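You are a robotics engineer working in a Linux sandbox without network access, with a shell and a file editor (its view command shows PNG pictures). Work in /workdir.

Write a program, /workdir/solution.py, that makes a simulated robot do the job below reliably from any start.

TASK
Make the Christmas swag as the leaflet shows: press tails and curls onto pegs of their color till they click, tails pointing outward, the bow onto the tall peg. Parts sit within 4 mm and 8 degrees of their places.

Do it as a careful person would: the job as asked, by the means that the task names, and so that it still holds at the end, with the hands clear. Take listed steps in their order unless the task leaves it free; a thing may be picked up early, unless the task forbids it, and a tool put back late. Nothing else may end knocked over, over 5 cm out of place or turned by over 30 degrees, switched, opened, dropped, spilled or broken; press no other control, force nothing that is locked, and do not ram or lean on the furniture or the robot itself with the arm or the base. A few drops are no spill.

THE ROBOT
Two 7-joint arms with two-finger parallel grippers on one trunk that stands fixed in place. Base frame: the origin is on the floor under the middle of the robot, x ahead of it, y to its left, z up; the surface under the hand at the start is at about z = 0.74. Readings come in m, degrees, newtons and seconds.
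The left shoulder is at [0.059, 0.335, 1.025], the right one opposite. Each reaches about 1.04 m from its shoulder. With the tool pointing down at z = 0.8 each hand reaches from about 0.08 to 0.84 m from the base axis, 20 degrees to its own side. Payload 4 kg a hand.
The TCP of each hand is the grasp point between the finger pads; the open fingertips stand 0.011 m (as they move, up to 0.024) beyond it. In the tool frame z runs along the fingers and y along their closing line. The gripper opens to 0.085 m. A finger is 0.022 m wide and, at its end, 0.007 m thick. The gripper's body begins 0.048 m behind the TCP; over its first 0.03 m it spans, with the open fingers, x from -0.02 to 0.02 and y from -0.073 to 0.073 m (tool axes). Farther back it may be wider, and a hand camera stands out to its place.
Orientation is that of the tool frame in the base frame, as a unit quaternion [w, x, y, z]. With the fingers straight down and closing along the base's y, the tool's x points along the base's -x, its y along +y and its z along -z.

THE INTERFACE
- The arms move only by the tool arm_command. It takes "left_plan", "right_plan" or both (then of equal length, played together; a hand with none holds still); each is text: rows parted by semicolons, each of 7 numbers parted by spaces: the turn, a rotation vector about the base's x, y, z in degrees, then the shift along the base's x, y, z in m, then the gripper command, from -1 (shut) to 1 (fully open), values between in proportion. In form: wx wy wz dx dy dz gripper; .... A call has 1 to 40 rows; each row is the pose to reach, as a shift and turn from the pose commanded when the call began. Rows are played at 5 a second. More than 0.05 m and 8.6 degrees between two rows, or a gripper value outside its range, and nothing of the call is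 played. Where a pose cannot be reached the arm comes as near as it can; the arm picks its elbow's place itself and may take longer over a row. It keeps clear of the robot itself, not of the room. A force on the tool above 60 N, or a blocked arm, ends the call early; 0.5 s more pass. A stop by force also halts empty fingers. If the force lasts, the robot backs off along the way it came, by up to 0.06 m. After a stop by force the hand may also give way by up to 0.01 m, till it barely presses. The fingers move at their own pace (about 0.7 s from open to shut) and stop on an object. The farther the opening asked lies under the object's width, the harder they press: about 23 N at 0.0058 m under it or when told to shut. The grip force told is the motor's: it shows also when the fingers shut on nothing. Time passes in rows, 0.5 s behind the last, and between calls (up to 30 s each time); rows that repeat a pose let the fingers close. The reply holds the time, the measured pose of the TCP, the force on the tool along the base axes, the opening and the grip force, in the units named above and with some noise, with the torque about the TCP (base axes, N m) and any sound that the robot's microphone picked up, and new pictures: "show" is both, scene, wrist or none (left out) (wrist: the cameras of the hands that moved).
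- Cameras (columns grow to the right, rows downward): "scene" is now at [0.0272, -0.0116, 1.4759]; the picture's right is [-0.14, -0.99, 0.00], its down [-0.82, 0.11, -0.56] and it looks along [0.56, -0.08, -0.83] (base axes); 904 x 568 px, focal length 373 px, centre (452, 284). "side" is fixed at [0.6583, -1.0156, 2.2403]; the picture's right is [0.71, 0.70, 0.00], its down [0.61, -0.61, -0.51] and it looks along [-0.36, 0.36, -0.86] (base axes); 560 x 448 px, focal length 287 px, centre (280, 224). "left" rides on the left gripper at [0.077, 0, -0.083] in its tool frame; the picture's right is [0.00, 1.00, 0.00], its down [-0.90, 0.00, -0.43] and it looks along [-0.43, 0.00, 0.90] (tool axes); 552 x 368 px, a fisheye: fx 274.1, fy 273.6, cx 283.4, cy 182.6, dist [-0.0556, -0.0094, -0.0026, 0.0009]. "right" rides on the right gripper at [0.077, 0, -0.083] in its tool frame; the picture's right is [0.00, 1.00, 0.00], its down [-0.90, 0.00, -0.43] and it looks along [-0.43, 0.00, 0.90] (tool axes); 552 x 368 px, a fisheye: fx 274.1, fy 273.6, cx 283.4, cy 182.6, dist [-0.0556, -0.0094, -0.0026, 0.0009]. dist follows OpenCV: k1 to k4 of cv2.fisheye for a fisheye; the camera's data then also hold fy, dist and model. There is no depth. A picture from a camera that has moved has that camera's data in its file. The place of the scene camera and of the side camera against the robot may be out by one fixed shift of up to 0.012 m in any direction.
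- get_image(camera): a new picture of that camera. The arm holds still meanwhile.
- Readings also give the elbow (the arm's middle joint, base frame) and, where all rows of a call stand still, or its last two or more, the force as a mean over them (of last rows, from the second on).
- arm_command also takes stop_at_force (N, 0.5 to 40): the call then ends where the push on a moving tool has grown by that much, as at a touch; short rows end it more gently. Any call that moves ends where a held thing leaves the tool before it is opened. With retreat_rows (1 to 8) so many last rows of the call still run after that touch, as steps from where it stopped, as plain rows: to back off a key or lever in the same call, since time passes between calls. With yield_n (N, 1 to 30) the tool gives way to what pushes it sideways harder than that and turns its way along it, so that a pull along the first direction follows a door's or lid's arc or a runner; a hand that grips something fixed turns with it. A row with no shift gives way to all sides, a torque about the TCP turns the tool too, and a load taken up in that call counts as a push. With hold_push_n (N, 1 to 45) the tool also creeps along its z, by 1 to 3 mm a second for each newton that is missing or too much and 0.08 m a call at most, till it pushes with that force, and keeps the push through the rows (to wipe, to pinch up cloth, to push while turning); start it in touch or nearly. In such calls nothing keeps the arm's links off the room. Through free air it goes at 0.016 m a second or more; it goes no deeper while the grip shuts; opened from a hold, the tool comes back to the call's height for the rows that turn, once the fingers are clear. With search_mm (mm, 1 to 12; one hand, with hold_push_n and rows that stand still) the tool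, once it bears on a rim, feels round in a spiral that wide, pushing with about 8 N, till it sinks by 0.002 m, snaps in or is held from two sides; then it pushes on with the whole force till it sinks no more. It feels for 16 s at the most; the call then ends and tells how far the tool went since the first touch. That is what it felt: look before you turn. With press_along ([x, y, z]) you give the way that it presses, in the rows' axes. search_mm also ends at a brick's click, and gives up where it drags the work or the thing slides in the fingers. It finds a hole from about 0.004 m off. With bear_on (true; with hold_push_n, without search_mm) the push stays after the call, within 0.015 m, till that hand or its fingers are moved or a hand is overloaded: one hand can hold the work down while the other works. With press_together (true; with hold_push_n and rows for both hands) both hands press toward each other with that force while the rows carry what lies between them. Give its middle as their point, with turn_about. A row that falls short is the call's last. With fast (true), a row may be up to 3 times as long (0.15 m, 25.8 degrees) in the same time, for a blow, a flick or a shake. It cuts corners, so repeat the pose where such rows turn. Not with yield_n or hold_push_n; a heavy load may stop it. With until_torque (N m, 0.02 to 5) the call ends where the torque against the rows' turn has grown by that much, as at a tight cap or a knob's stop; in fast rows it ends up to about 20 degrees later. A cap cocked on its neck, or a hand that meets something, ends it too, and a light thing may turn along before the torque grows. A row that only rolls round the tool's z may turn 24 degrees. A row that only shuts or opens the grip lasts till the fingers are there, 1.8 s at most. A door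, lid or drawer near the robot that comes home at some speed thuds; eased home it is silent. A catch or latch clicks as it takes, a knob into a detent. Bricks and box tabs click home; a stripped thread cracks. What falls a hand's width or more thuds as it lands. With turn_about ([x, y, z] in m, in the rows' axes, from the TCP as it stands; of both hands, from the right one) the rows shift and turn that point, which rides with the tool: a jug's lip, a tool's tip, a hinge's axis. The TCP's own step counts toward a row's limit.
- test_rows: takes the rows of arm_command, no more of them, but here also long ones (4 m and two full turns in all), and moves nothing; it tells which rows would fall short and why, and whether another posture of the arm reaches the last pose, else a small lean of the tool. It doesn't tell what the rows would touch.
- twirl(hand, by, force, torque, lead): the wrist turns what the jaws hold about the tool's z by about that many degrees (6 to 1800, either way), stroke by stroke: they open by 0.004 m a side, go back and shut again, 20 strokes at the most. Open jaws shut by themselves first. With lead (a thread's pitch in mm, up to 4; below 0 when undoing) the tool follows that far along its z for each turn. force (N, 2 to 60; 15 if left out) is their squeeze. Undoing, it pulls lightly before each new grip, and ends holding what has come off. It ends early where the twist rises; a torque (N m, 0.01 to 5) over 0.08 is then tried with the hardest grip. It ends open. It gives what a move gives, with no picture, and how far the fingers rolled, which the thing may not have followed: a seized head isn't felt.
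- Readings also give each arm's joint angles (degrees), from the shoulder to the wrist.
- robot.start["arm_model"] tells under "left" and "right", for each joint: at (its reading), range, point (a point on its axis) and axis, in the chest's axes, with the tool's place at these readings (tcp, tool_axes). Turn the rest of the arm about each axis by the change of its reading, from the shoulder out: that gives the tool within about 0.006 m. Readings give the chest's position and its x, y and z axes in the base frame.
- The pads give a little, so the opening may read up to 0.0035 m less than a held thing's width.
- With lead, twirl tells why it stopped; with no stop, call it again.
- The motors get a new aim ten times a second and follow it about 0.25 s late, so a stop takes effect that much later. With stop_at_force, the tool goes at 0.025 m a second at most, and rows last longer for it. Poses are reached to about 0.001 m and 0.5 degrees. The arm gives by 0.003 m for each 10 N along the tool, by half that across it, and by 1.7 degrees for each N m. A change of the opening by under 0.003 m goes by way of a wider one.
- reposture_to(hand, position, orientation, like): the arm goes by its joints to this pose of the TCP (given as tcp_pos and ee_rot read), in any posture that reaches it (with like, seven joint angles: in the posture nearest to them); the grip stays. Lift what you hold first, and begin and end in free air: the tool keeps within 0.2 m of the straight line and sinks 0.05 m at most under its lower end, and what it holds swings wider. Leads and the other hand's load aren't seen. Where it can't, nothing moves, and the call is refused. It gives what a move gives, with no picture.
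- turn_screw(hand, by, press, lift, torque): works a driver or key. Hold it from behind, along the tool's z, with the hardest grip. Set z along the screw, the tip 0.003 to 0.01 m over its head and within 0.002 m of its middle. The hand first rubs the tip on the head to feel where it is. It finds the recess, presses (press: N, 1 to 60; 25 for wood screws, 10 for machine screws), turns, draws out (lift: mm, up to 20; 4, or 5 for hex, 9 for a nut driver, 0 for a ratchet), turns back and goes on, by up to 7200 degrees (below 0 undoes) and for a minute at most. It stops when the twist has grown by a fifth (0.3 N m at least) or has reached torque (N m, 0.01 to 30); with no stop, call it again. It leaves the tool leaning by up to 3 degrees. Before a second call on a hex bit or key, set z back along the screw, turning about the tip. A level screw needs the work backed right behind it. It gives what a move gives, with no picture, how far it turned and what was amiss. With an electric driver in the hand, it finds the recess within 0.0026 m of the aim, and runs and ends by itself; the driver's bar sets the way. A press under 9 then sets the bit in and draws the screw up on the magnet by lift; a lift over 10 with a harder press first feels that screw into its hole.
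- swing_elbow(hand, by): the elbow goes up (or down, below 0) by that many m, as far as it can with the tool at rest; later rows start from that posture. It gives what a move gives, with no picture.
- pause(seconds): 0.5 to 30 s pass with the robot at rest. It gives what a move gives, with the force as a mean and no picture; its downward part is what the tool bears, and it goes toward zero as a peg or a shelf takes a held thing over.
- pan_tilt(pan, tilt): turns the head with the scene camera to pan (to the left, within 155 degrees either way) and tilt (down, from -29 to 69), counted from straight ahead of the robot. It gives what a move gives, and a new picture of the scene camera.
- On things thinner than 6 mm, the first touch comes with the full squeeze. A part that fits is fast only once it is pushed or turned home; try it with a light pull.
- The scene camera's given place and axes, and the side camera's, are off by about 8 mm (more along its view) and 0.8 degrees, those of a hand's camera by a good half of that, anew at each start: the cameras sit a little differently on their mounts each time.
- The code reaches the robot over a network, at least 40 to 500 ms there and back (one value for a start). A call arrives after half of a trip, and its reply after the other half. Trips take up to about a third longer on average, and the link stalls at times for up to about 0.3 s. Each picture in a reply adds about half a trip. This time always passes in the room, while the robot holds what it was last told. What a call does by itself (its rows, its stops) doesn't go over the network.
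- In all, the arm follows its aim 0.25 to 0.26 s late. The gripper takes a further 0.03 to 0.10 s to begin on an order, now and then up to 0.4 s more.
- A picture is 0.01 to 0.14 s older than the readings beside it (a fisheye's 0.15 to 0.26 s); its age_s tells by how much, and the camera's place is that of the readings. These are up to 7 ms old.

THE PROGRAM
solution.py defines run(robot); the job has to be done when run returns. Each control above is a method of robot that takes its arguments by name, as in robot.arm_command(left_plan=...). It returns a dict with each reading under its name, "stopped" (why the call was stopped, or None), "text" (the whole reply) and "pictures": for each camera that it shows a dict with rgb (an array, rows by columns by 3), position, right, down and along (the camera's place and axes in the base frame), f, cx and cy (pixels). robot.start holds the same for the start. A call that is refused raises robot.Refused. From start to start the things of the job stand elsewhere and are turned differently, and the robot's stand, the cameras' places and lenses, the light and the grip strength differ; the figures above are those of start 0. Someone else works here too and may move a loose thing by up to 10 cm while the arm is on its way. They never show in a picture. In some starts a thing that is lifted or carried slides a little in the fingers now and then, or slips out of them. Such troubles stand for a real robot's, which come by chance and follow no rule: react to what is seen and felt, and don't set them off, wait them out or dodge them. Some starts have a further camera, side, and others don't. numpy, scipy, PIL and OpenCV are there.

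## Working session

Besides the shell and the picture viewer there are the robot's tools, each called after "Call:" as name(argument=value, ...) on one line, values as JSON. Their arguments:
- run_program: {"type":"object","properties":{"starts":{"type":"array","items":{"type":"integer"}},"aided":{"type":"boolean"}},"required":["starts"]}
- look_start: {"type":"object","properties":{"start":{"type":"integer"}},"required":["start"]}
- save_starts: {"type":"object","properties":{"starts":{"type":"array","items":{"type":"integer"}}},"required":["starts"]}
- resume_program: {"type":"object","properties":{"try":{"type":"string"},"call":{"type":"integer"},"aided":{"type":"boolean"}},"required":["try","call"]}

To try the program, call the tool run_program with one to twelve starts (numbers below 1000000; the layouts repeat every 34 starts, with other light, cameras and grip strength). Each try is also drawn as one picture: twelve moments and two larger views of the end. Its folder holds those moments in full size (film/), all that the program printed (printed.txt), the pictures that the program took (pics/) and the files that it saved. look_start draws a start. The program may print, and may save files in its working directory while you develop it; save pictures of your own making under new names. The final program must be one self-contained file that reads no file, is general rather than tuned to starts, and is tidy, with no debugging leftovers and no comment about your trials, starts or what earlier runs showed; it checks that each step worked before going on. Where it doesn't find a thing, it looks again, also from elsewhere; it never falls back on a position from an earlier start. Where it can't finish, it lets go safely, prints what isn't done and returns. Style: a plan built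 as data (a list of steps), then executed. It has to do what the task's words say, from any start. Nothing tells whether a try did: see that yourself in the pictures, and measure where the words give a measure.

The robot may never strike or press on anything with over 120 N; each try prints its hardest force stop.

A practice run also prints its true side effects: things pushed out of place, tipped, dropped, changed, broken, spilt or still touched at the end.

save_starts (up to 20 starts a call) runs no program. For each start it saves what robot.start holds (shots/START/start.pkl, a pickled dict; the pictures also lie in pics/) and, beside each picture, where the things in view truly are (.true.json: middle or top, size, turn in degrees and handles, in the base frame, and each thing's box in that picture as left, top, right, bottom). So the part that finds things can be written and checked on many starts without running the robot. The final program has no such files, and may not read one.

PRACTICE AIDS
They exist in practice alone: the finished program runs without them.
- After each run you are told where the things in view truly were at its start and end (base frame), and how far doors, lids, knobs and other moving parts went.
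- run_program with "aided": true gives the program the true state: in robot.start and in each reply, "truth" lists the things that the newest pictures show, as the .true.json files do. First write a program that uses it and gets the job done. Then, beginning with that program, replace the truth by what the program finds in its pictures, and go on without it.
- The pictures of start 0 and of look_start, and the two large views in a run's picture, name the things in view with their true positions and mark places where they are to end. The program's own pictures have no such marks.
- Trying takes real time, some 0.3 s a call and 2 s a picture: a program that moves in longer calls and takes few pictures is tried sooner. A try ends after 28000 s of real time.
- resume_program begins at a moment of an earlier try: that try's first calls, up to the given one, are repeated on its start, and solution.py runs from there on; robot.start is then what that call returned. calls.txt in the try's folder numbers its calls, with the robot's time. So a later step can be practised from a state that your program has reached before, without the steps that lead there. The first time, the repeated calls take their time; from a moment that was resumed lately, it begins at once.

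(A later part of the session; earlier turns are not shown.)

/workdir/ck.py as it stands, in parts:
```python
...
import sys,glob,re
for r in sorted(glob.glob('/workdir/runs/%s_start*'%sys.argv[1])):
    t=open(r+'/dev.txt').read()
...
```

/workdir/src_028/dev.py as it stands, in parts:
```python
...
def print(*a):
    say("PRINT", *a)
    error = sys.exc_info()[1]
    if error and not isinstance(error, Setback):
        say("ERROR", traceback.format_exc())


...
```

Call:
run_program(starts=[200,201,202,203,204,205,206,207,208,209,210,211])

```text
start 200: the program ran to its end; ended at 1319 s after 623 calls; force stops 0; side effects: none; picture: runs/028_start200/film.png
truly, at the start (base frame, m): wire tree frame middle [0.446, 0.025, 0.763], turned -92.0 degrees; dotted ribbon tails middle [0.239, 0.448, 0.757], turned -5.0 degrees; dotted ribbon tails middle [0.28, 0.645, 0.757], turned 1.0 degrees; dotted ribbon tails middle [0.458, 0.432, 0.757], turned -32.0 degrees; dotted ribbon tails middle [0.435, 0.63, 0.757], turned 0.0 degrees; striped ribbon tails middle [0.258, -0.335, 0.757], turned -3.0 degrees; striped ribbon tails middle [0.255, -0.609, 0.757], turned 91.0 degrees; striped ribbon tails middle [0.408, -0.395, 0.757], turned 0.0 degrees; striped ribbon tails middle [0.447, -0.558, 0.757], turned 166.0 degrees; jute curl bundle middle [0.534, 0.597, 0.779], turned 110.0 degrees; jute curl bundle middle [0.585, 0.485, 0.779], turned 73.0 degrees; jute curl bundle middle [0.784, 0.439, 0.779], turned 179.0 degrees; jute curl bundle middle [0.753, 0.569, 0.779], turned -17.0 degrees; red mesh curl bundle middle [0.366, -0.283, 0.779], turned -62.0 degrees; red mesh curl bundle middle [0.524, -0.295, 0.779], turned -108.0 degrees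; red mesh curl bundle middle [0.644, -0.598, 0.779], turned 138.0 degrees
truly, at the end (base frame, m): wire tree frame middle [0.441, 0.024, 0.763], turned -92.0 degrees; dotted ribbon tails middle [0.336, -0.099, 0.765], turned -172.0 degrees; dotted ribbon tails middle [0.538, -0.105, 0.765], turned -12.0 degrees; dotted ribbon tails middle [0.28, 0.178, 0.765], turned -172.0 degrees; dotted ribbon tails middle [0.611, 0.167, 0.765], turned -12.0 degrees; striped ribbon tails middle [0.305, 0.055, 0.765], turned -173.0 degrees; striped ribbon tails middle [0.578, 0.045, 0.765], turned -12.0 degrees; striped ribbon tails middle [0.449, 0.273, 0.765], turned 87.0 degrees; striped ribbon tails middle [0.432, -0.252, 0.765], turned -92.0 degrees; jute curl bundle middle [0.44, -0.01, 0.787], turned 88.0 degrees; jute curl bundle middle [0.442, 0.065, 0.787], turned 87.0 degrees; jute curl bundle middle [0.435, -0.151, 0.787], turned 177.0 degrees; jute curl bundle middle [0.438, -0.085, 0.787], turned -93.0 degrees; red mesh curl bundle middle [0.519, 0.093, 0.787], turned 176.0 degrees; red mesh curl bundle middle [0.495, -0.046, 0.787], turned -93.0 degrees; red mesh curl bundle middle [0.502, 0.024, 0.787], turned 176.0 degrees
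press a jute curl onto the tan peg at +0.095, +0.000: the fingers did not close on the jute curl as they should
19 parts are seen on their pegs, within 3.7 degrees.
The swag is finished.

start 201: the program ran to its end; ended at 1412 s after 617 calls; force stops 0; side effects: none; picture: runs/028_start201/film.png
truly, at the start (base frame, m): wire tree frame middle [0.422, 0.018, 0.763], turned -94.0 degrees; dotted ribbon tails middle [0.325, 0.419, 0.757], turned 9.0 degrees; dotted ribbon tails middle [0.311, 0.591, 0.757], turned -41.0 degrees; dotted ribbon tails middle [0.458, 0.412, 0.757], turned -1.0 degrees; dotted ribbon tails middle [0.458, 0.575, 0.757], turned 0.0 degrees; striped ribbon tails middle [0.286, -0.356, 0.757], turned -51.0 degrees; striped ribbon tails middle [0.308, -0.588, 0.757], turned 8.0 degrees; striped ribbon tails middle [0.489, -0.458, 0.757], turned 2.0 degrees; striped ribbon tails middle [0.455, -0.615, 0.757], turned 2.0 degrees; jute curl bundle middle [0.569, 0.367, 0.779], turned 15.0 degrees; jute curl bundle middle [0.827, 0.354, 0.779], turned -116.0 degrees; jute curl bundle middle [0.563, 0.504, 0.779], turned -164.0 degrees; jute curl bundle middle [0.729, 0.33, 0.779], turned 132.0 degrees; red mesh curl bundle middle [0.532, -0.298, 0.779], turned -162.0 degrees; red mesh curl bundle middle [0.415, -0.292, 0.779], turned -87.0 degrees; red mesh curl bundle middle [0.642, -0.354, 0.779], turned -68.0 degrees
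truly, at the end (base frame, m): wire tree frame middle [0.415, 0.018, 0.763], turned -94.0 degrees; dotted ribbon tails middle [0.508, -0.114, 0.765], turned -13.0 degrees; dotted ribbon tails middle [0.306, -0.101, 0.765], turned -174.0 degrees; dotted ribbon tails middle [0.26, 0.177, 0.765], turned -173.0 degrees; dotted ribbon tails middle [0.59, 0.155, 0.765], turned -14.0 degrees; striped ribbon tails middle [0.397, -0.258, 0.765], turned -94.0 degrees; striped ribbon tails middle [0.28, 0.053, 0.765], turned -175.0 degrees; striped ribbon tails middle [0.553, 0.034, 0.765], turned -14.0 degrees; striped ribbon tails middle [0.433, 0.266, 0.765], turned 85.0 degrees; jute curl bundle middle [0.418, 0.059, 0.787], turned -6.0 degrees; jute curl bundle middle [0.403, -0.158, 0.787], turned 175.0 degrees; jute curl bundle middle [0.413, -0.016, 0.787], turned 176.0 degrees; jute curl bundle middle [0.408, -0.091, 0.787], turned 85.0 degrees; red mesh curl bundle middle [0.344, 0.094, 0.787], turned 175.0 degrees; red mesh curl bundle middle [0.496, 0.084, 0.787], turned -4.0 degrees; red mesh curl bundle middle [0.354, 0.023, 0.787], turned -4.0 degrees
19 parts are seen on their pegs, within 3.0 degrees.
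The swag is finished.

start 202: the program ran to its end; ended at 1359 s after 686 calls; force stops 0; side effects: none; picture: runs/028_start202/film.png
truly, at the start (base frame, m): wire tree frame middle [0.48, 0.046, 0.763], turned -83.0 degrees; dotted ribbon tails middle [0.382, 0.438, 0.757], turned -6.0 degrees; dotted ribbon tails middle [0.349, 0.602, 0.757], turned -91.0 degrees; dotted ribbon tails middle [0.521, 0.419, 0.757], turned 4.0 degrees; dotted ribbon tails middle [0.572, 0.583, 0.757], turned 137.0 degrees; striped ribbon tails middle [0.349, -0.421, 0.757], turned -66.0 degrees; striped ribbon tails middle [0.329, -0.601, 0.757], turned 62.0 degrees; striped ribbon tails middle [0.511, -0.439, 0.757], turned -2.0 degrees; striped ribbon tails middle [0.524, -0.618, 0.757], turned 108.0 degrees; jute curl bundle middle [0.72, 0.55, 0.779], turned 12.0 degrees; jute curl bundle middle [0.697, 0.45, 0.779], turned -114.0 degrees; jute curl bundle middle [0.633, 0.366, 0.779], turned -113.0 degrees; jute curl bundle middle [0.798, 0.326, 0.779], turned 152.0 degrees; red mesh curl bundle middle [0.51, -0.274, 0.779], turned 149.0 degrees; red mesh curl bundle middle [0.615, -0.363, 0.779], turned -161.0 degrees; red mesh curl bundle middle [0.874, -0.492, 0.779], turned 82.0 degrees
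truly, at the end (base frame, m): wire tree frame middle [0.466, 0.049, 0.763], turned -82.0 degrees; dotted ribbon tails middle [0.282, 0.174, 0.765], turned -162.0 degrees; dotted ribbon tails middle [0.382, -0.089, 0.765], turned -163.0 degrees; dotted ribbon tails middle [0.61, 0.219, 0.765], turned -2.0 degrees; dotted ribbon tails middle [0.583, -0.062, 0.765], turned -2.0 degrees; striped ribbon tails middle [0.598, 0.094, 0.765], turned -2.0 degrees; striped ribbon tails middle [0.503, -0.225, 0.765], turned -82.0 degrees; striped ribbon tails middle [0.432, 0.296, 0.765], turned 98.0 degrees; striped ribbon tails middle [0.327, 0.055, 0.765], turned -161.0 degrees; jute curl bundle middle [0.48, -0.059, 0.787], turned -83.0 degrees; jute curl bundle middle [0.47, 0.016, 0.787], turned -173.0 degrees; jute curl bundle middle [0.46, 0.09, 0.787], turned -85.0 degrees; jute curl bundle middle [0.489, -0.125, 0.787], turned 98.0 degrees; red mesh curl bundle middle [0.531, 0.13, 0.787], turned -173.0 degrees; red mesh curl bundle middle [0.381, 0.11, 0.787], turned -83.0 degrees; red mesh curl bundle middle [0.419, -0.027, 0.787], turned 9.0 degrees
press a striped tail onto the white peg at -0.047, +0.094: the striped tail has been moved
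press a jute curl onto the tan peg at -0.055, +0.000: the jute curl slipped out of the fingers
19 parts are seen on their pegs, within 3.5 degrees.
The swag is finished.

start 203: the program ran to its end; ended at 1517 s after 620 calls; force stops 0; side effects: none; picture: runs/028_start203/film.png
truly, at the start (base frame, m): wire tree frame middle [0.435, 0.03, 0.763], turned 90.0 degrees; dotted ribbon tails middle [0.36, 0.449, 0.757], turned 90.0 degrees; dotted ribbon tails middle [0.394, 0.613, 0.757], turned 81.0 degrees; dotted ribbon tails middle [0.511, 0.435, 0.757], turned 8.0 degrees; dotted ribbon tails middle [0.6, 0.6, 0.757], turned -117.0 degrees; striped ribbon tails middle [0.345, -0.351, 0.757], turned 60.0 degrees; striped ribbon tails middle [0.36, -0.539, 0.757], turned 157.0 degrees; striped ribbon tails middle [0.515, -0.327, 0.757], turned -15.0 degrees; striped ribbon tails middle [0.529, -0.51, 0.757], turned 5.0 degrees; jute curl bundle middle [0.646, 0.348, 0.779], turned 62.0 degrees; jute curl bundle middle [0.354, 0.34, 0.779], turned -106.0 degrees; jute curl bundle middle [0.635, 0.071, 0.779], turned -179.0 degrees; jute curl bundle middle [0.637, 0.212, 0.779], turned 102.0 degrees; red mesh curl bundle middle [0.647, -0.097, 0.779], turned 102.0 degrees; red mesh curl bundle middle [0.654, -0.275, 0.779], turned 163.0 degrees; red mesh curl bundle middle [0.751, -0.448, 0.779], turned -27.0 degrees
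truly, at the end (base frame, m): wire tree frame middle [0.441, 0.031, 0.763], turned 90.0 degrees; dotted ribbon tails middle [0.341, 0.157, 0.765], turned 170.0 degrees; dotted ribbon tails middle [0.605, -0.119, 0.765], turned 10.0 degrees; dotted ribbon tails middle [0.274, -0.117, 0.765], turned 170.0 degrees; dotted ribbon tails middle [0.543, 0.156, 0.765], turned 10.0 degrees; striped ribbon tails middle [0.577, 0.004, 0.765], turned 10.0 degrees; striped ribbon tails middle [0.443, 0.307, 0.765], turned 90.0 degrees; striped ribbon tails middle [0.304, 0.006, 0.765], turned 170.0 degrees; striped ribbon tails middle [0.439, -0.219, 0.765], turned -90.0 degrees; jute curl bundle middle [0.442, 0.206, 0.787], turned 0.0 degrees; jute curl bundle middle [0.44, -0.011, 0.787], turned -1.0 degrees; jute curl bundle middle [0.441, 0.064, 0.787], turned -180.0 degrees; jute curl bundle middle [0.442, 0.139, 0.787], turned 89.0 degrees; red mesh curl bundle middle [0.497, 0.099, 0.787], turned 179.0 degrees; red mesh curl bundle middle [0.516, -0.041, 0.787], turned 178.0 degrees; red mesh curl bundle middle [0.38, 0.03, 0.787], turned -1.0 degrees
press a striped tail onto the white peg at -0.220, +0.000: the striped tail has been moved
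19 parts are seen on their pegs, within 4.1 degrees.
The swag is finished.

start 204: the program ran to its end; ended at 1217 s after 602 calls; force stops 0; side effects: none; picture: runs/028_start204/film.png
truly, at the start (base frame, m): wire tree frame middle [0.518, -0.076, 0.763], turned -89.0 degrees; dotted ribbon tails middle [0.33, 0.364, 0.757], turned -6.0 degrees; dotted ribbon tails middle [0.332, 0.509, 0.757], turned -93.0 degrees; dotted ribbon tails middle [0.475, 0.369, 0.757], turned -174.0 degrees; dotted ribbon tails middle [0.51, 0.524, 0.757], turned 71.0 degrees; striped ribbon tails middle [0.326, -0.424, 0.757], turned -4.0 degrees; striped ribbon tails middle [0.307, -0.703, 0.757], turned 168.0 degrees; striped ribbon tails middle [0.476, -0.442, 0.757], turned -171.0 degrees; striped ribbon tails middle [0.496, -0.653, 0.757], turned -9.0 degrees; jute curl bundle middle [0.459, 0.248, 0.779], turned -154.0 degrees; jute curl bundle middle [0.638, 0.279, 0.779], turned -62.0 degrees; jute curl bundle middle [0.576, 0.399, 0.779], turned 96.0 degrees; jute curl bundle middle [0.639, 0.518, 0.779], turned -8.0 degrees; red mesh curl bundle middle [0.595, -0.378, 0.779], turned -108.0 degrees; red mesh curl bundle middle [0.594, -0.53, 0.779], turned -19.0 degrees; red mesh curl bundle middle [0.343, -0.559, 0.779], turned -136.0 degrees
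truly, at the end (base frame, m): wire tree frame middle [0.518, -0.083, 0.763], turned -89.0 degrees; dotted ribbon tails middle [0.349, 0.063, 0.765], turned -169.0 degrees; dotted ribbon tails middle [0.42, -0.21, 0.765], turned -169.0 degrees; dotted ribbon tails middle [0.622, -0.206, 0.765], turned -8.0 degrees; dotted ribbon tails middle [0.681, 0.07, 0.765], turned -8.0 degrees; striped ribbon tails middle [0.523, -0.359, 0.765], turned -90.0 degrees; striped ribbon tails middle [0.654, -0.054, 0.765], turned -10.0 degrees; striped ribbon tails middle [0.381, -0.058, 0.765], turned -170.0 degrees; striped ribbon tails middle [0.515, 0.167, 0.765], turned 89.0 degrees; jute curl bundle middle [0.519, -0.116, 0.787], turned -180.0 degrees; jute curl bundle middle [0.521, -0.191, 0.787], turned -90.0 degrees; jute curl bundle middle [0.517, -0.041, 0.787], turned 90.0 degrees; jute curl bundle middle [0.522, -0.258, 0.787], turned -91.0 degrees; red mesh curl bundle middle [0.593, -0.01, 0.787], turned -180.0 degrees; red mesh curl bundle middle [0.441, -0.013, 0.787], turned 0.0 degrees; red mesh curl bundle middle [0.576, -0.15, 0.787], turned -180.0 degrees
19 parts are seen on their pegs, within 4.2 degrees.
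The swag is finished.

start 205: the program ran to its end; ended at 1749 s after 787 calls; force stops 0; side effects: none; picture: runs/028_start205/film.png
truly, at the start (base frame, m): wire tree frame middle [0.482, 0.053, 0.763], turned -88.0 degrees; dotted ribbon tails middle [0.278, 0.39, 0.757], turned 1.0 degrees; dotted ribbon tails middle [0.245, 0.573, 0.757], turned 70.0 degrees; dotted ribbon tails middle [0.408, 0.415, 0.757], turned 0.0 degrees; dotted ribbon tails middle [0.454, 0.573, 0.757], turned -111.0 degrees; striped ribbon tails middle [0.261, -0.443, 0.757], turned 6.0 degrees; striped ribbon tails middle [0.265, -0.602, 0.757], turned -87.0 degrees; striped ribbon tails middle [0.39, -0.466, 0.757], turned -2.0 degrees; striped ribbon tails middle [0.423, -0.626, 0.757], turned 86.0 degrees; jute curl bundle middle [0.584, 0.383, 0.779], turned 147.0 degrees; jute curl bundle middle [0.53, 0.462, 0.779], turned -90.0 degrees; jute curl bundle middle [0.734, 0.396, 0.779], turned 45.0 degrees; jute curl bundle middle [0.602, 0.565, 0.779], turned 48.0 degrees; red mesh curl bundle middle [0.265, -0.156, 0.779], turned -76.0 degrees; red mesh curl bundle middle [0.254, -0.257, 0.779], turned 42.0 degrees; red mesh curl bundle middle [0.419, -0.308, 0.779], turned 19.0 degrees
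truly, at the end (base frame, m): wire tree frame middle [0.464, 0.045, 0.763], turned -88.0 degrees; dotted ribbon tails middle [0.569, -0.077, 0.765], turned -7.0 degrees; dotted ribbon tails middle [0.293, 0.187, 0.765], turned -168.0 degrees; dotted ribbon tails middle [0.624, 0.2, 0.765], turned -7.0 degrees; dotted ribbon tails middle [0.367, -0.086, 0.765], turned -167.0 degrees; striped ribbon tails middle [0.326, 0.066, 0.765], turned -169.0 degrees; striped ribbon tails middle [0.599, 0.075, 0.765], turned -8.0 degrees; striped ribbon tails middle [0.473, -0.232, 0.765], turned -88.0 degrees; striped ribbon tails middle [0.455, 0.294, 0.765], turned 91.0 degrees; jute curl bundle middle [0.467, -0.064, 0.787], turned 93.0 degrees; jute curl bundle middle [0.462, 0.086, 0.787], turned -89.0 degrees; jute curl bundle middle [0.47, -0.131, 0.787], turned 1.0 degrees; jute curl bundle middle [0.465, 0.011, 0.787], turned 1.0 degrees; red mesh curl bundle middle [0.537, 0.119, 0.787], turned -89.0 degrees; red mesh curl bundle middle [0.41, -0.026, 0.787], turned 91.0 degrees; red mesh curl bundle middle [0.522, -0.022, 0.787], turned 2.0 degrees
press a dotted tail onto the green peg at +0.105, -0.059: the dotted tail slipped out of the fingers
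press a striped tail onto the white peg at -0.047, +0.094: the striped tail slipped out of the fingers
press a bow onto the tall peg at -0.160, +0.000: the bow did not click
19 parts are seen on their pegs, within 4.1 degrees.
The swag is finished.

start 206: the program ran to its end; ended at 1269 s after 607 calls; force stops 0; side effects: none; picture: runs/028_start206/film.png
truly, at the start (base frame, m): wire tree frame middle [0.419, 0.051, 0.763], turned 76.0 degrees; dotted ribbon tails middle [0.301, 0.51, 0.757], turned 159.0 degrees; dotted ribbon tails middle [0.276, 0.673, 0.757], turned -3.0 degrees; dotted ribbon tails middle [0.566, 0.653, 0.757], turned -93.0 degrees; dotted ribbon tails middle [0.429, 0.677, 0.757], turned -4.0 degrees; striped ribbon tails middle [0.271, -0.331, 0.757], turned -6.0 degrees; striped ribbon tails middle [0.259, -0.498, 0.757], turned -71.0 degrees; striped ribbon tails middle [0.416, -0.353, 0.757], turned 6.0 degrees; striped ribbon tails middle [0.415, -0.507, 0.757], turned 3.0 degrees; jute curl bundle middle [0.626, 0.523, 0.779], turned 122.0 degrees; jute curl bundle middle [0.479, 0.545, 0.779], turned 27.0 degrees; jute curl bundle middle [0.69, 0.429, 0.779], turned -42.0 degrees; jute curl bundle middle [0.801, 0.532, 0.779], turned 7.0 degrees; red mesh curl bundle middle [0.536, -0.313, 0.779], turned -30.0 degrees; red mesh curl bundle middle [0.756, -0.348, 0.779], turned -149.0 degrees; red mesh curl bundle middle [0.556, -0.542, 0.779], turned 75.0 degrees
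truly, at the end (base frame, m): wire tree frame middle [0.427, 0.054, 0.763], turned 76.0 degrees; dotted ribbon tails middle [0.36, 0.201, 0.765], turned 155.0 degrees; dotted ribbon tails middle [0.55, -0.131, 0.765], turned -4.0 degrees; dotted ribbon tails middle [0.556, 0.151, 0.765], turned -4.0 degrees; dotted ribbon tails middle [0.229, -0.05, 0.765], turned 156.0 degrees; striped ribbon tails middle [0.495, 0.322, 0.765], turned 76.0 degrees; striped ribbon tails middle [0.553, -0.006, 0.765], turned -5.0 degrees; striped ribbon tails middle [0.288, 0.063, 0.765], turned 156.0 degrees; striped ribbon tails middle [0.364, -0.188, 0.765], turned -105.0 degrees; jute curl bundle middle [0.416, 0.014, 0.787], turned 165.0 degrees; jute curl bundle middle [0.435, 0.086, 0.787], turned -14.0 degrees; jute curl bundle middle [0.454, 0.159, 0.787], turned -15.0 degrees; jute curl bundle middle [0.47, 0.224, 0.787], turned 76.0 degrees; red mesh curl bundle middle [0.367, 0.068, 0.787], turned -15.0 degrees; red mesh curl bundle middle [0.389, 0.134, 0.787], turned 165.0 degrees; red mesh curl bundle middle [0.335, 0.003, 0.787], turned 74.0 degrees
19 parts are seen on their pegs, within 2.0 degrees.
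The swag is finished.

start 207: the program ran to its end; ended at 1283 s after 563 calls; force stops 0; side effects: none; picture: runs/028_start207/film.png
truly, at the start (base frame, m): wire tree frame middle [0.475, 0.085, 0.763], turned -88.0 degrees; dotted ribbon tails middle [0.356, 0.445, 0.757], turned -7.0 degrees; dotted ribbon tails middle [0.38, 0.694, 0.757], turned -3.0 degrees; dotted ribbon tails middle [0.515, 0.475, 0.757], turned 2.0 degrees; dotted ribbon tails middle [0.51, 0.67, 0.757], turned -6.0 degrees; striped ribbon tails middle [0.355, -0.287, 0.757], turned -152.0 degrees; striped ribbon tails middle [0.376, -0.502, 0.757], turned -8.0 degrees; striped ribbon tails middle [0.585, -0.372, 0.757], turned 2.0 degrees; striped ribbon tails middle [0.526, -0.532, 0.757], turned -10.0 degrees; jute curl bundle middle [0.745, 0.578, 0.779], turned -74.0 degrees; jute curl bundle middle [0.654, 0.597, 0.779], turned -124.0 degrees; jute curl bundle middle [0.643, 0.452, 0.779], turned 70.0 degrees; jute curl bundle middle [0.734, 0.454, 0.779], turned -53.0 degrees; red mesh curl bundle middle [0.716, -0.417, 0.779], turned 125.0 degrees; red mesh curl bundle middle [0.538, -0.213, 0.779], turned 83.0 degrees; red mesh curl bundle middle [0.61, -0.247, 0.779], turned 91.0 degrees
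truly, at the end (base frame, m): wire tree frame middle [0.471, 0.087, 0.763], turned -88.0 degrees; dotted ribbon tails middle [0.374, -0.042, 0.765], turned -169.0 degrees; dotted ribbon tails middle [0.633, 0.24, 0.765], turned -9.0 degrees; dotted ribbon tails middle [0.576, -0.036, 0.765], turned -8.0 degrees; dotted ribbon tails middle [0.301, 0.231, 0.765], turned -168.0 degrees; striped ribbon tails middle [0.464, 0.336, 0.765], turned 91.0 degrees; striped ribbon tails middle [0.479, -0.19, 0.765], turned -88.0 degrees; striped ribbon tails middle [0.334, 0.108, 0.765], turned -167.0 degrees; striped ribbon tails middle [0.607, 0.117, 0.765], turned -8.0 degrees; jute curl bundle middle [0.474, -0.022, 0.787], turned -179.0 degrees; jute curl bundle middle [0.472, 0.053, 0.787], turned -179.0 degrees; jute curl bundle middle [0.47, 0.128, 0.787], turned 91.0 degrees; jute curl bundle middle [0.476, -0.089, 0.787], turned -87.0 degrees; red mesh curl bundle middle [0.532, 0.09, 0.787], turned -179.0 degrees; red mesh curl bundle middle [0.545, 0.16, 0.787], turned 92.0 degrees; red mesh curl bundle middle [0.393, 0.156, 0.787], turned 91.0 degrees
19 parts are seen on their pegs, within 2.7 degrees.
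The swag is finished.

start 208: the program ran to its end; ended at 1203 s after 631 calls; force stops 0; side effects: none; picture: runs/028_start208/film.png
truly, at the start (base frame, m): wire tree frame middle [0.545, 0.049, 0.763], turned -90.0 degrees; dotted ribbon tails middle [0.352, 0.479, 0.757], turned 2.0 degrees; dotted ribbon tails middle [0.396, 0.634, 0.757], turned -174.0 degrees; dotted ribbon tails middle [0.536, 0.416, 0.757], turned -110.0 degrees; dotted ribbon tails middle [0.565, 0.606, 0.757], turned -66.0 degrees; striped ribbon tails middle [0.37, -0.38, 0.757], turned -169.0 degrees; striped ribbon tails middle [0.347, -0.571, 0.757], turned -52.0 degrees; striped ribbon tails middle [0.508, -0.395, 0.757], turned 0.0 degrees; striped ribbon tails middle [0.548, -0.555, 0.757], turned 8.0 degrees; jute curl bundle middle [0.772, 0.443, 0.779], turned 91.0 degrees; jute curl bundle middle [0.337, 0.345, 0.779], turned -100.0 degrees; jute curl bundle middle [0.694, 0.434, 0.779], turned -105.0 degrees; jute curl bundle middle [0.761, 0.528, 0.779], turned -115.0 degrees; red mesh curl bundle middle [0.614, -0.319, 0.779], turned 121.0 degrees; red mesh curl bundle middle [0.899, -0.505, 0.779], turned -35.0 degrees; red mesh curl bundle middle [0.466, -0.251, 0.779], turned 11.0 degrees
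truly, at the end (base frame, m): wire tree frame middle [0.512, 0.055, 0.763], turned -90.0 degrees; dotted ribbon tails middle [0.612, -0.072, 0.765], turned -10.0 degrees; dotted ribbon tails middle [0.41, -0.071, 0.765], turned -170.0 degrees; dotted ribbon tails middle [0.347, 0.204, 0.765], turned -170.0 degrees; dotted ribbon tails middle [0.678, 0.203, 0.765], turned -11.0 degrees; striped ribbon tails middle [0.511, -0.222, 0.765], turned -89.0 degrees; striped ribbon tails middle [0.376, 0.081, 0.765], turned -169.0 degrees; striped ribbon tails middle [0.649, 0.081, 0.765], turned -9.0 degrees; striped ribbon tails middle [0.513, 0.304, 0.765], turned 91.0 degrees; jute curl bundle middle [0.511, -0.054, 0.787], turned -1.0 degrees; jute curl bundle middle [0.511, -0.121, 0.787], turned -90.0 degrees; jute curl bundle middle [0.512, 0.096, 0.787], turned -92.0 degrees; jute curl bundle middle [0.512, 0.021, 0.787], turned 179.0 degrees; red mesh curl bundle middle [0.567, -0.014, 0.787], turned 89.0 degrees; red mesh curl bundle middle [0.455, -0.013, 0.787], turned -91.0 degrees; red mesh curl bundle middle [0.588, 0.126, 0.787], turned 179.0 degrees
19 parts are seen on their pegs, within 2.1 degrees.
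The swag is finished.

start 209: the program ran to its end; ended at 1323 s after 667 calls; force stops 0; side effects: none; picture: runs/028_start209/film.png
truly, at the start (base frame, m): wire tree frame middle [0.414, -0.117, 0.763], turned 106.0 degrees; dotted ribbon tails middle [0.242, 0.273, 0.757], turned -59.0 degrees; dotted ribbon tails middle [0.263, 0.535, 0.757], turned 30.0 degrees; dotted ribbon tails middle [0.4, 0.311, 0.757], turned 5.0 degrees; dotted ribbon tails middle [0.408, 0.525, 0.757], turned 0.0 degrees; striped ribbon tails middle [0.273, -0.484, 0.757], turned -1.0 degrees; striped ribbon tails middle [0.239, -0.648, 0.757], turned 9.0 degrees; striped ribbon tails middle [0.396, -0.483, 0.757], turned 0.0 degrees; striped ribbon tails middle [0.378, -0.664, 0.757], turned 172.0 degrees; jute curl bundle middle [0.541, 0.357, 0.779], turned 56.0 degrees; jute curl bundle middle [0.656, 0.305, 0.779], turned -176.0 degrees; jute curl bundle middle [0.565, 0.262, 0.779], turned 15.0 degrees; jute curl bundle middle [0.515, 0.56, 0.779], turned 166.0 degrees; red mesh curl bundle middle [0.496, -0.685, 0.779], turned 71.0 degrees; red mesh curl bundle middle [0.535, -0.476, 0.779], turned -109.0 degrees; red mesh curl bundle middle [0.625, -0.495, 0.779], turned 176.0 degrees
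truly, at the end (base frame, m): wire tree frame middle [0.415, -0.114, 0.763], turned 105.0 degrees; dotted ribbon tails middle [0.48, 0.034, 0.765], turned 25.0 degrees; dotted ribbon tails middle [0.285, -0.018, 0.765], turned -175.0 degrees; dotted ribbon tails middle [0.613, -0.214, 0.765], turned 25.0 degrees; dotted ribbon tails middle [0.293, -0.301, 0.765], turned -174.0 degrees; striped ribbon tails middle [0.343, 0.154, 0.765], turned 105.0 degrees; striped ribbon tails middle [0.479, -0.355, 0.765], turned -76.0 degrees; striped ribbon tails middle [0.553, -0.103, 0.765], turned 25.0 degrees; striped ribbon tails middle [0.289, -0.174, 0.765], turned -175.0 degrees; jute curl bundle middle [0.387, -0.009, 0.787], turned 15.0 degrees; jute curl bundle middle [0.406, -0.081, 0.787], turned -165.0 degrees; jute curl bundle middle [0.426, -0.154, 0.787], turned 14.0 degrees; jute curl bundle middle [0.369, 0.056, 0.787], turned 105.0 degrees; red mesh curl bundle middle [0.474, -0.099, 0.787], turned 105.0 degrees; red mesh curl bundle middle [0.356, -0.131, 0.787], turned -75.0 degrees; red mesh curl bundle middle [0.36, -0.202, 0.787], turned -166.0 degrees
press a dotted tail onto the green peg at +0.105, +0.059: the dotted tail has been moved
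press a dotted tail onto the green peg at +0.105, +0.059: the dotted tail slipped out of the fingers
19 parts are seen on their pegs, within 3.8 degrees.
The swag is finished.

start 210: the program ran to its end; ended at 1527 s after 710 calls; force stops 0; side effects: none; picture: runs/028_start210/film.png
truly, at the start (base frame, m): wire tree frame middle [0.44, 0.029, 0.763], turned -89.0 degrees; dotted ribbon tails middle [0.319, 0.381, 0.757], turned 169.0 degrees; dotted ribbon tails middle [0.327, 0.583, 0.757], turned -5.0 degrees; dotted ribbon tails middle [0.539, 0.373, 0.757], turned 3.0 degrees; dotted ribbon tails middle [0.458, 0.578, 0.757], turned -7.0 degrees; striped ribbon tails middle [0.313, -0.421, 0.757], turned -54.0 degrees; striped ribbon tails middle [0.322, -0.592, 0.757], turned 7.0 degrees; striped ribbon tails middle [0.468, -0.453, 0.757], turned -4.0 degrees; striped ribbon tails middle [0.526, -0.611, 0.757], turned 10.0 degrees; jute curl bundle middle [0.601, 0.537, 0.779], turned -9.0 degrees; jute curl bundle middle [0.577, 0.62, 0.779], turned 10.0 degrees; jute curl bundle middle [0.702, 0.353, 0.779], turned -49.0 degrees; jute curl bundle middle [0.783, 0.489, 0.779], turned -85.0 degrees; red mesh curl bundle middle [0.692, -0.376, 0.779], turned 106.0 degrees; red mesh curl bundle middle [0.804, -0.538, 0.779], turned -172.0 degrees; red mesh curl bundle middle [0.641, -0.52, 0.779], turned -159.0 degrees
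truly, at the end (base frame, m): wire tree frame middle [0.431, 0.028, 0.763], turned -89.0 degrees; dotted ribbon tails middle [0.332, -0.1, 0.765], turned -169.0 degrees; dotted ribbon tails middle [0.263, 0.175, 0.765], turned -169.0 degrees; dotted ribbon tails middle [0.595, 0.179, 0.765], turned -10.0 degrees; dotted ribbon tails middle [0.533, -0.096, 0.765], turned -9.0 degrees; striped ribbon tails middle [0.294, 0.053, 0.765], turned -170.0 degrees; striped ribbon tails middle [0.567, 0.055, 0.765], turned -10.0 degrees; striped ribbon tails middle [0.429, 0.278, 0.765], turned 89.0 degrees; striped ribbon tails middle [0.435, -0.248, 0.765], turned -89.0 degrees; jute curl bundle middle [0.431, -0.005, 0.787], turned -89.0 degrees; jute curl bundle middle [0.433, -0.147, 0.787], turned 0.0 degrees; jute curl bundle middle [0.43, 0.07, 0.787], turned -91.0 degrees; jute curl bundle middle [0.432, -0.08, 0.787], turned -180.0 degrees; red mesh curl bundle middle [0.354, 0.099, 0.787], turned 90.0 degrees; red mesh curl bundle middle [0.376, -0.041, 0.787], turned 180.0 degrees; red mesh curl bundle middle [0.37, 0.029, 0.787], turned -178.0 degrees
press a striped tail onto the white peg at -0.220, +0.000: the striped tail slipped out of the fingers
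19 parts are seen on their pegs, within 3.3 degrees.
The swag is finished.

start 211: the program ran to its end; ended at 1107 s after 572 calls; force stops 0; side effects: none; picture: runs/028_start211/film.png
truly, at the start (base frame, m): wire tree frame middle [0.483, 0.114, 0.763], turned -82.0 degrees; dotted ribbon tails middle [0.35, 0.478, 0.757], turned -119.0 degrees; dotted ribbon tails middle [0.424, 0.671, 0.757], turned 12.0 degrees; dotted ribbon tails middle [0.518, 0.505, 0.757], turned -17.0 degrees; dotted ribbon tails middle [0.581, 0.684, 0.757], turned 4.0 degrees; striped ribbon tails middle [0.367, -0.249, 0.757], turned 78.0 degrees; striped ribbon tails middle [0.361, -0.477, 0.757], turned 92.0 degrees; striped ribbon tails middle [0.508, -0.345, 0.757], turned 0.0 degrees; striped ribbon tails middle [0.51, -0.527, 0.757], turned -1.0 degrees; jute curl bundle middle [0.649, 0.46, 0.779], turned -24.0 degrees; jute curl bundle middle [0.71, 0.689, 0.779], turned 175.0 degrees; jute curl bundle middle [0.798, 0.492, 0.779], turned -45.0 degrees; jute curl bundle middle [0.685, 0.561, 0.779], turned -150.0 degrees; red mesh curl bundle middle [0.708, -0.523, 0.779], turned -173.0 degrees; red mesh curl bundle middle [0.817, -0.528, 0.779], turned 103.0 degrees; red mesh curl bundle middle [0.612, -0.484, 0.779], turned 92.0 degrees
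truly, at the end (base frame, m): wire tree frame middle [0.472, 0.117, 0.763], turned -81.0 degrees; dotted ribbon tails middle [0.391, -0.023, 0.765], turned -161.0 degrees; dotted ribbon tails middle [0.591, 0.008, 0.765], turned -1.0 degrees; dotted ribbon tails middle [0.286, 0.239, 0.765], turned -161.0 degrees; dotted ribbon tails middle [0.613, 0.289, 0.765], turned -2.0 degrees; striped ribbon tails middle [0.434, 0.363, 0.765], turned 99.0 degrees; striped ribbon tails middle [0.515, -0.157, 0.765], turned -81.0 degrees; striped ribbon tails middle [0.333, 0.121, 0.765], turned -160.0 degrees; striped ribbon tails middle [0.603, 0.163, 0.765], turned -1.0 degrees; jute curl bundle middle [0.477, 0.084, 0.787], turned -83.0 degrees; jute curl bundle middle [0.489, 0.009, 0.787], turned 99.0 degrees; jute curl bundle middle [0.499, -0.057, 0.787], turned -173.0 degrees; jute curl bundle middle [0.466, 0.158, 0.787], turned -172.0 degrees; red mesh curl bundle middle [0.538, 0.058, 0.787], turned -171.0 degrees; red mesh curl bundle middle [0.427, 0.04, 0.787], turned 99.0 degrees; red mesh curl bundle middle [0.412, 0.109, 0.787], turned 99.0 degrees
19 parts are seen on their pegs, within 2.1 degrees.
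The swag is finished.
```

```bash
cd /workdir; cat > endv.py <<'E'
# endv.py RUN : v/e.png = end views of all starts
import sys,glob,cv2,numpy as np
ims=[]
for r in sorted(glob.glob('runs/%s_start*'%sys.argv[1])):
    im=cv2.imread(sorted(glob.glob(r+'/film/11_*.png'))[0])[50:350,120:520]
    im=cv2.resize(im,None,fx=1.1,fy=1.1,interpolation=cv2.INTER_CUBIC);cv2.putText(im,r.split('start')[1],(4,18),0,0.6,(0,255,255),2);ims.append(im)
while len(ims)%4: ims.append(0*ims[0])
cv2.imwrite('v/e.png',np.vstack([np.hstack(ims[i:i+4]) for i in range(0,len(ims),4)]))
E
python3 endv.py 028; python3 - <<'E'
import glob,cv2,numpy as np,os
def pics(r): return sorted(glob.glob(r+'/pics/*.png'),key=lambda f:int(os.path.basename(f).split('_')[0]))
P=pics('/workdir/runs/028_start205');print([os.path.basename(p) for p in P[:18]],[os.path.basename(p) for p in P[-8:]])
hand=[p for p in P if 'scene' not in p and not os.path.basename(p).startswith('000')]
ims=[cv2.imread(hand[10])]+[cv2.imread(p) for p in P[-5:-2]]
ims=[cv2.resize(i,None,fx=1.5,fy=1.5,interpolation=cv2.INTER_CUBIC) for i in ims]
cv2.imwrite('/workdir/v/a.png',np.vstack([np.hstack(ims[:2]),np.hstack(ims[2:])]))
E
```

```text
['000_scene.png', '000_left.png', '000_right.png', '000_side.png', '009_scene.png', '013_left.png', '015_left.png', '018_left.png', '022_left.png', '026_left.png', '033_right.png', '036_right.png', '040_right.png', '044_right.png', '048_right.png', '053_right.png', '060_right.png', '063_right.png'] ['821_right.png', '825_right.png', '828_right.png', '831_right.png', '840_left.png', '842_left.png', '847_right.png', '849_right.png']
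```

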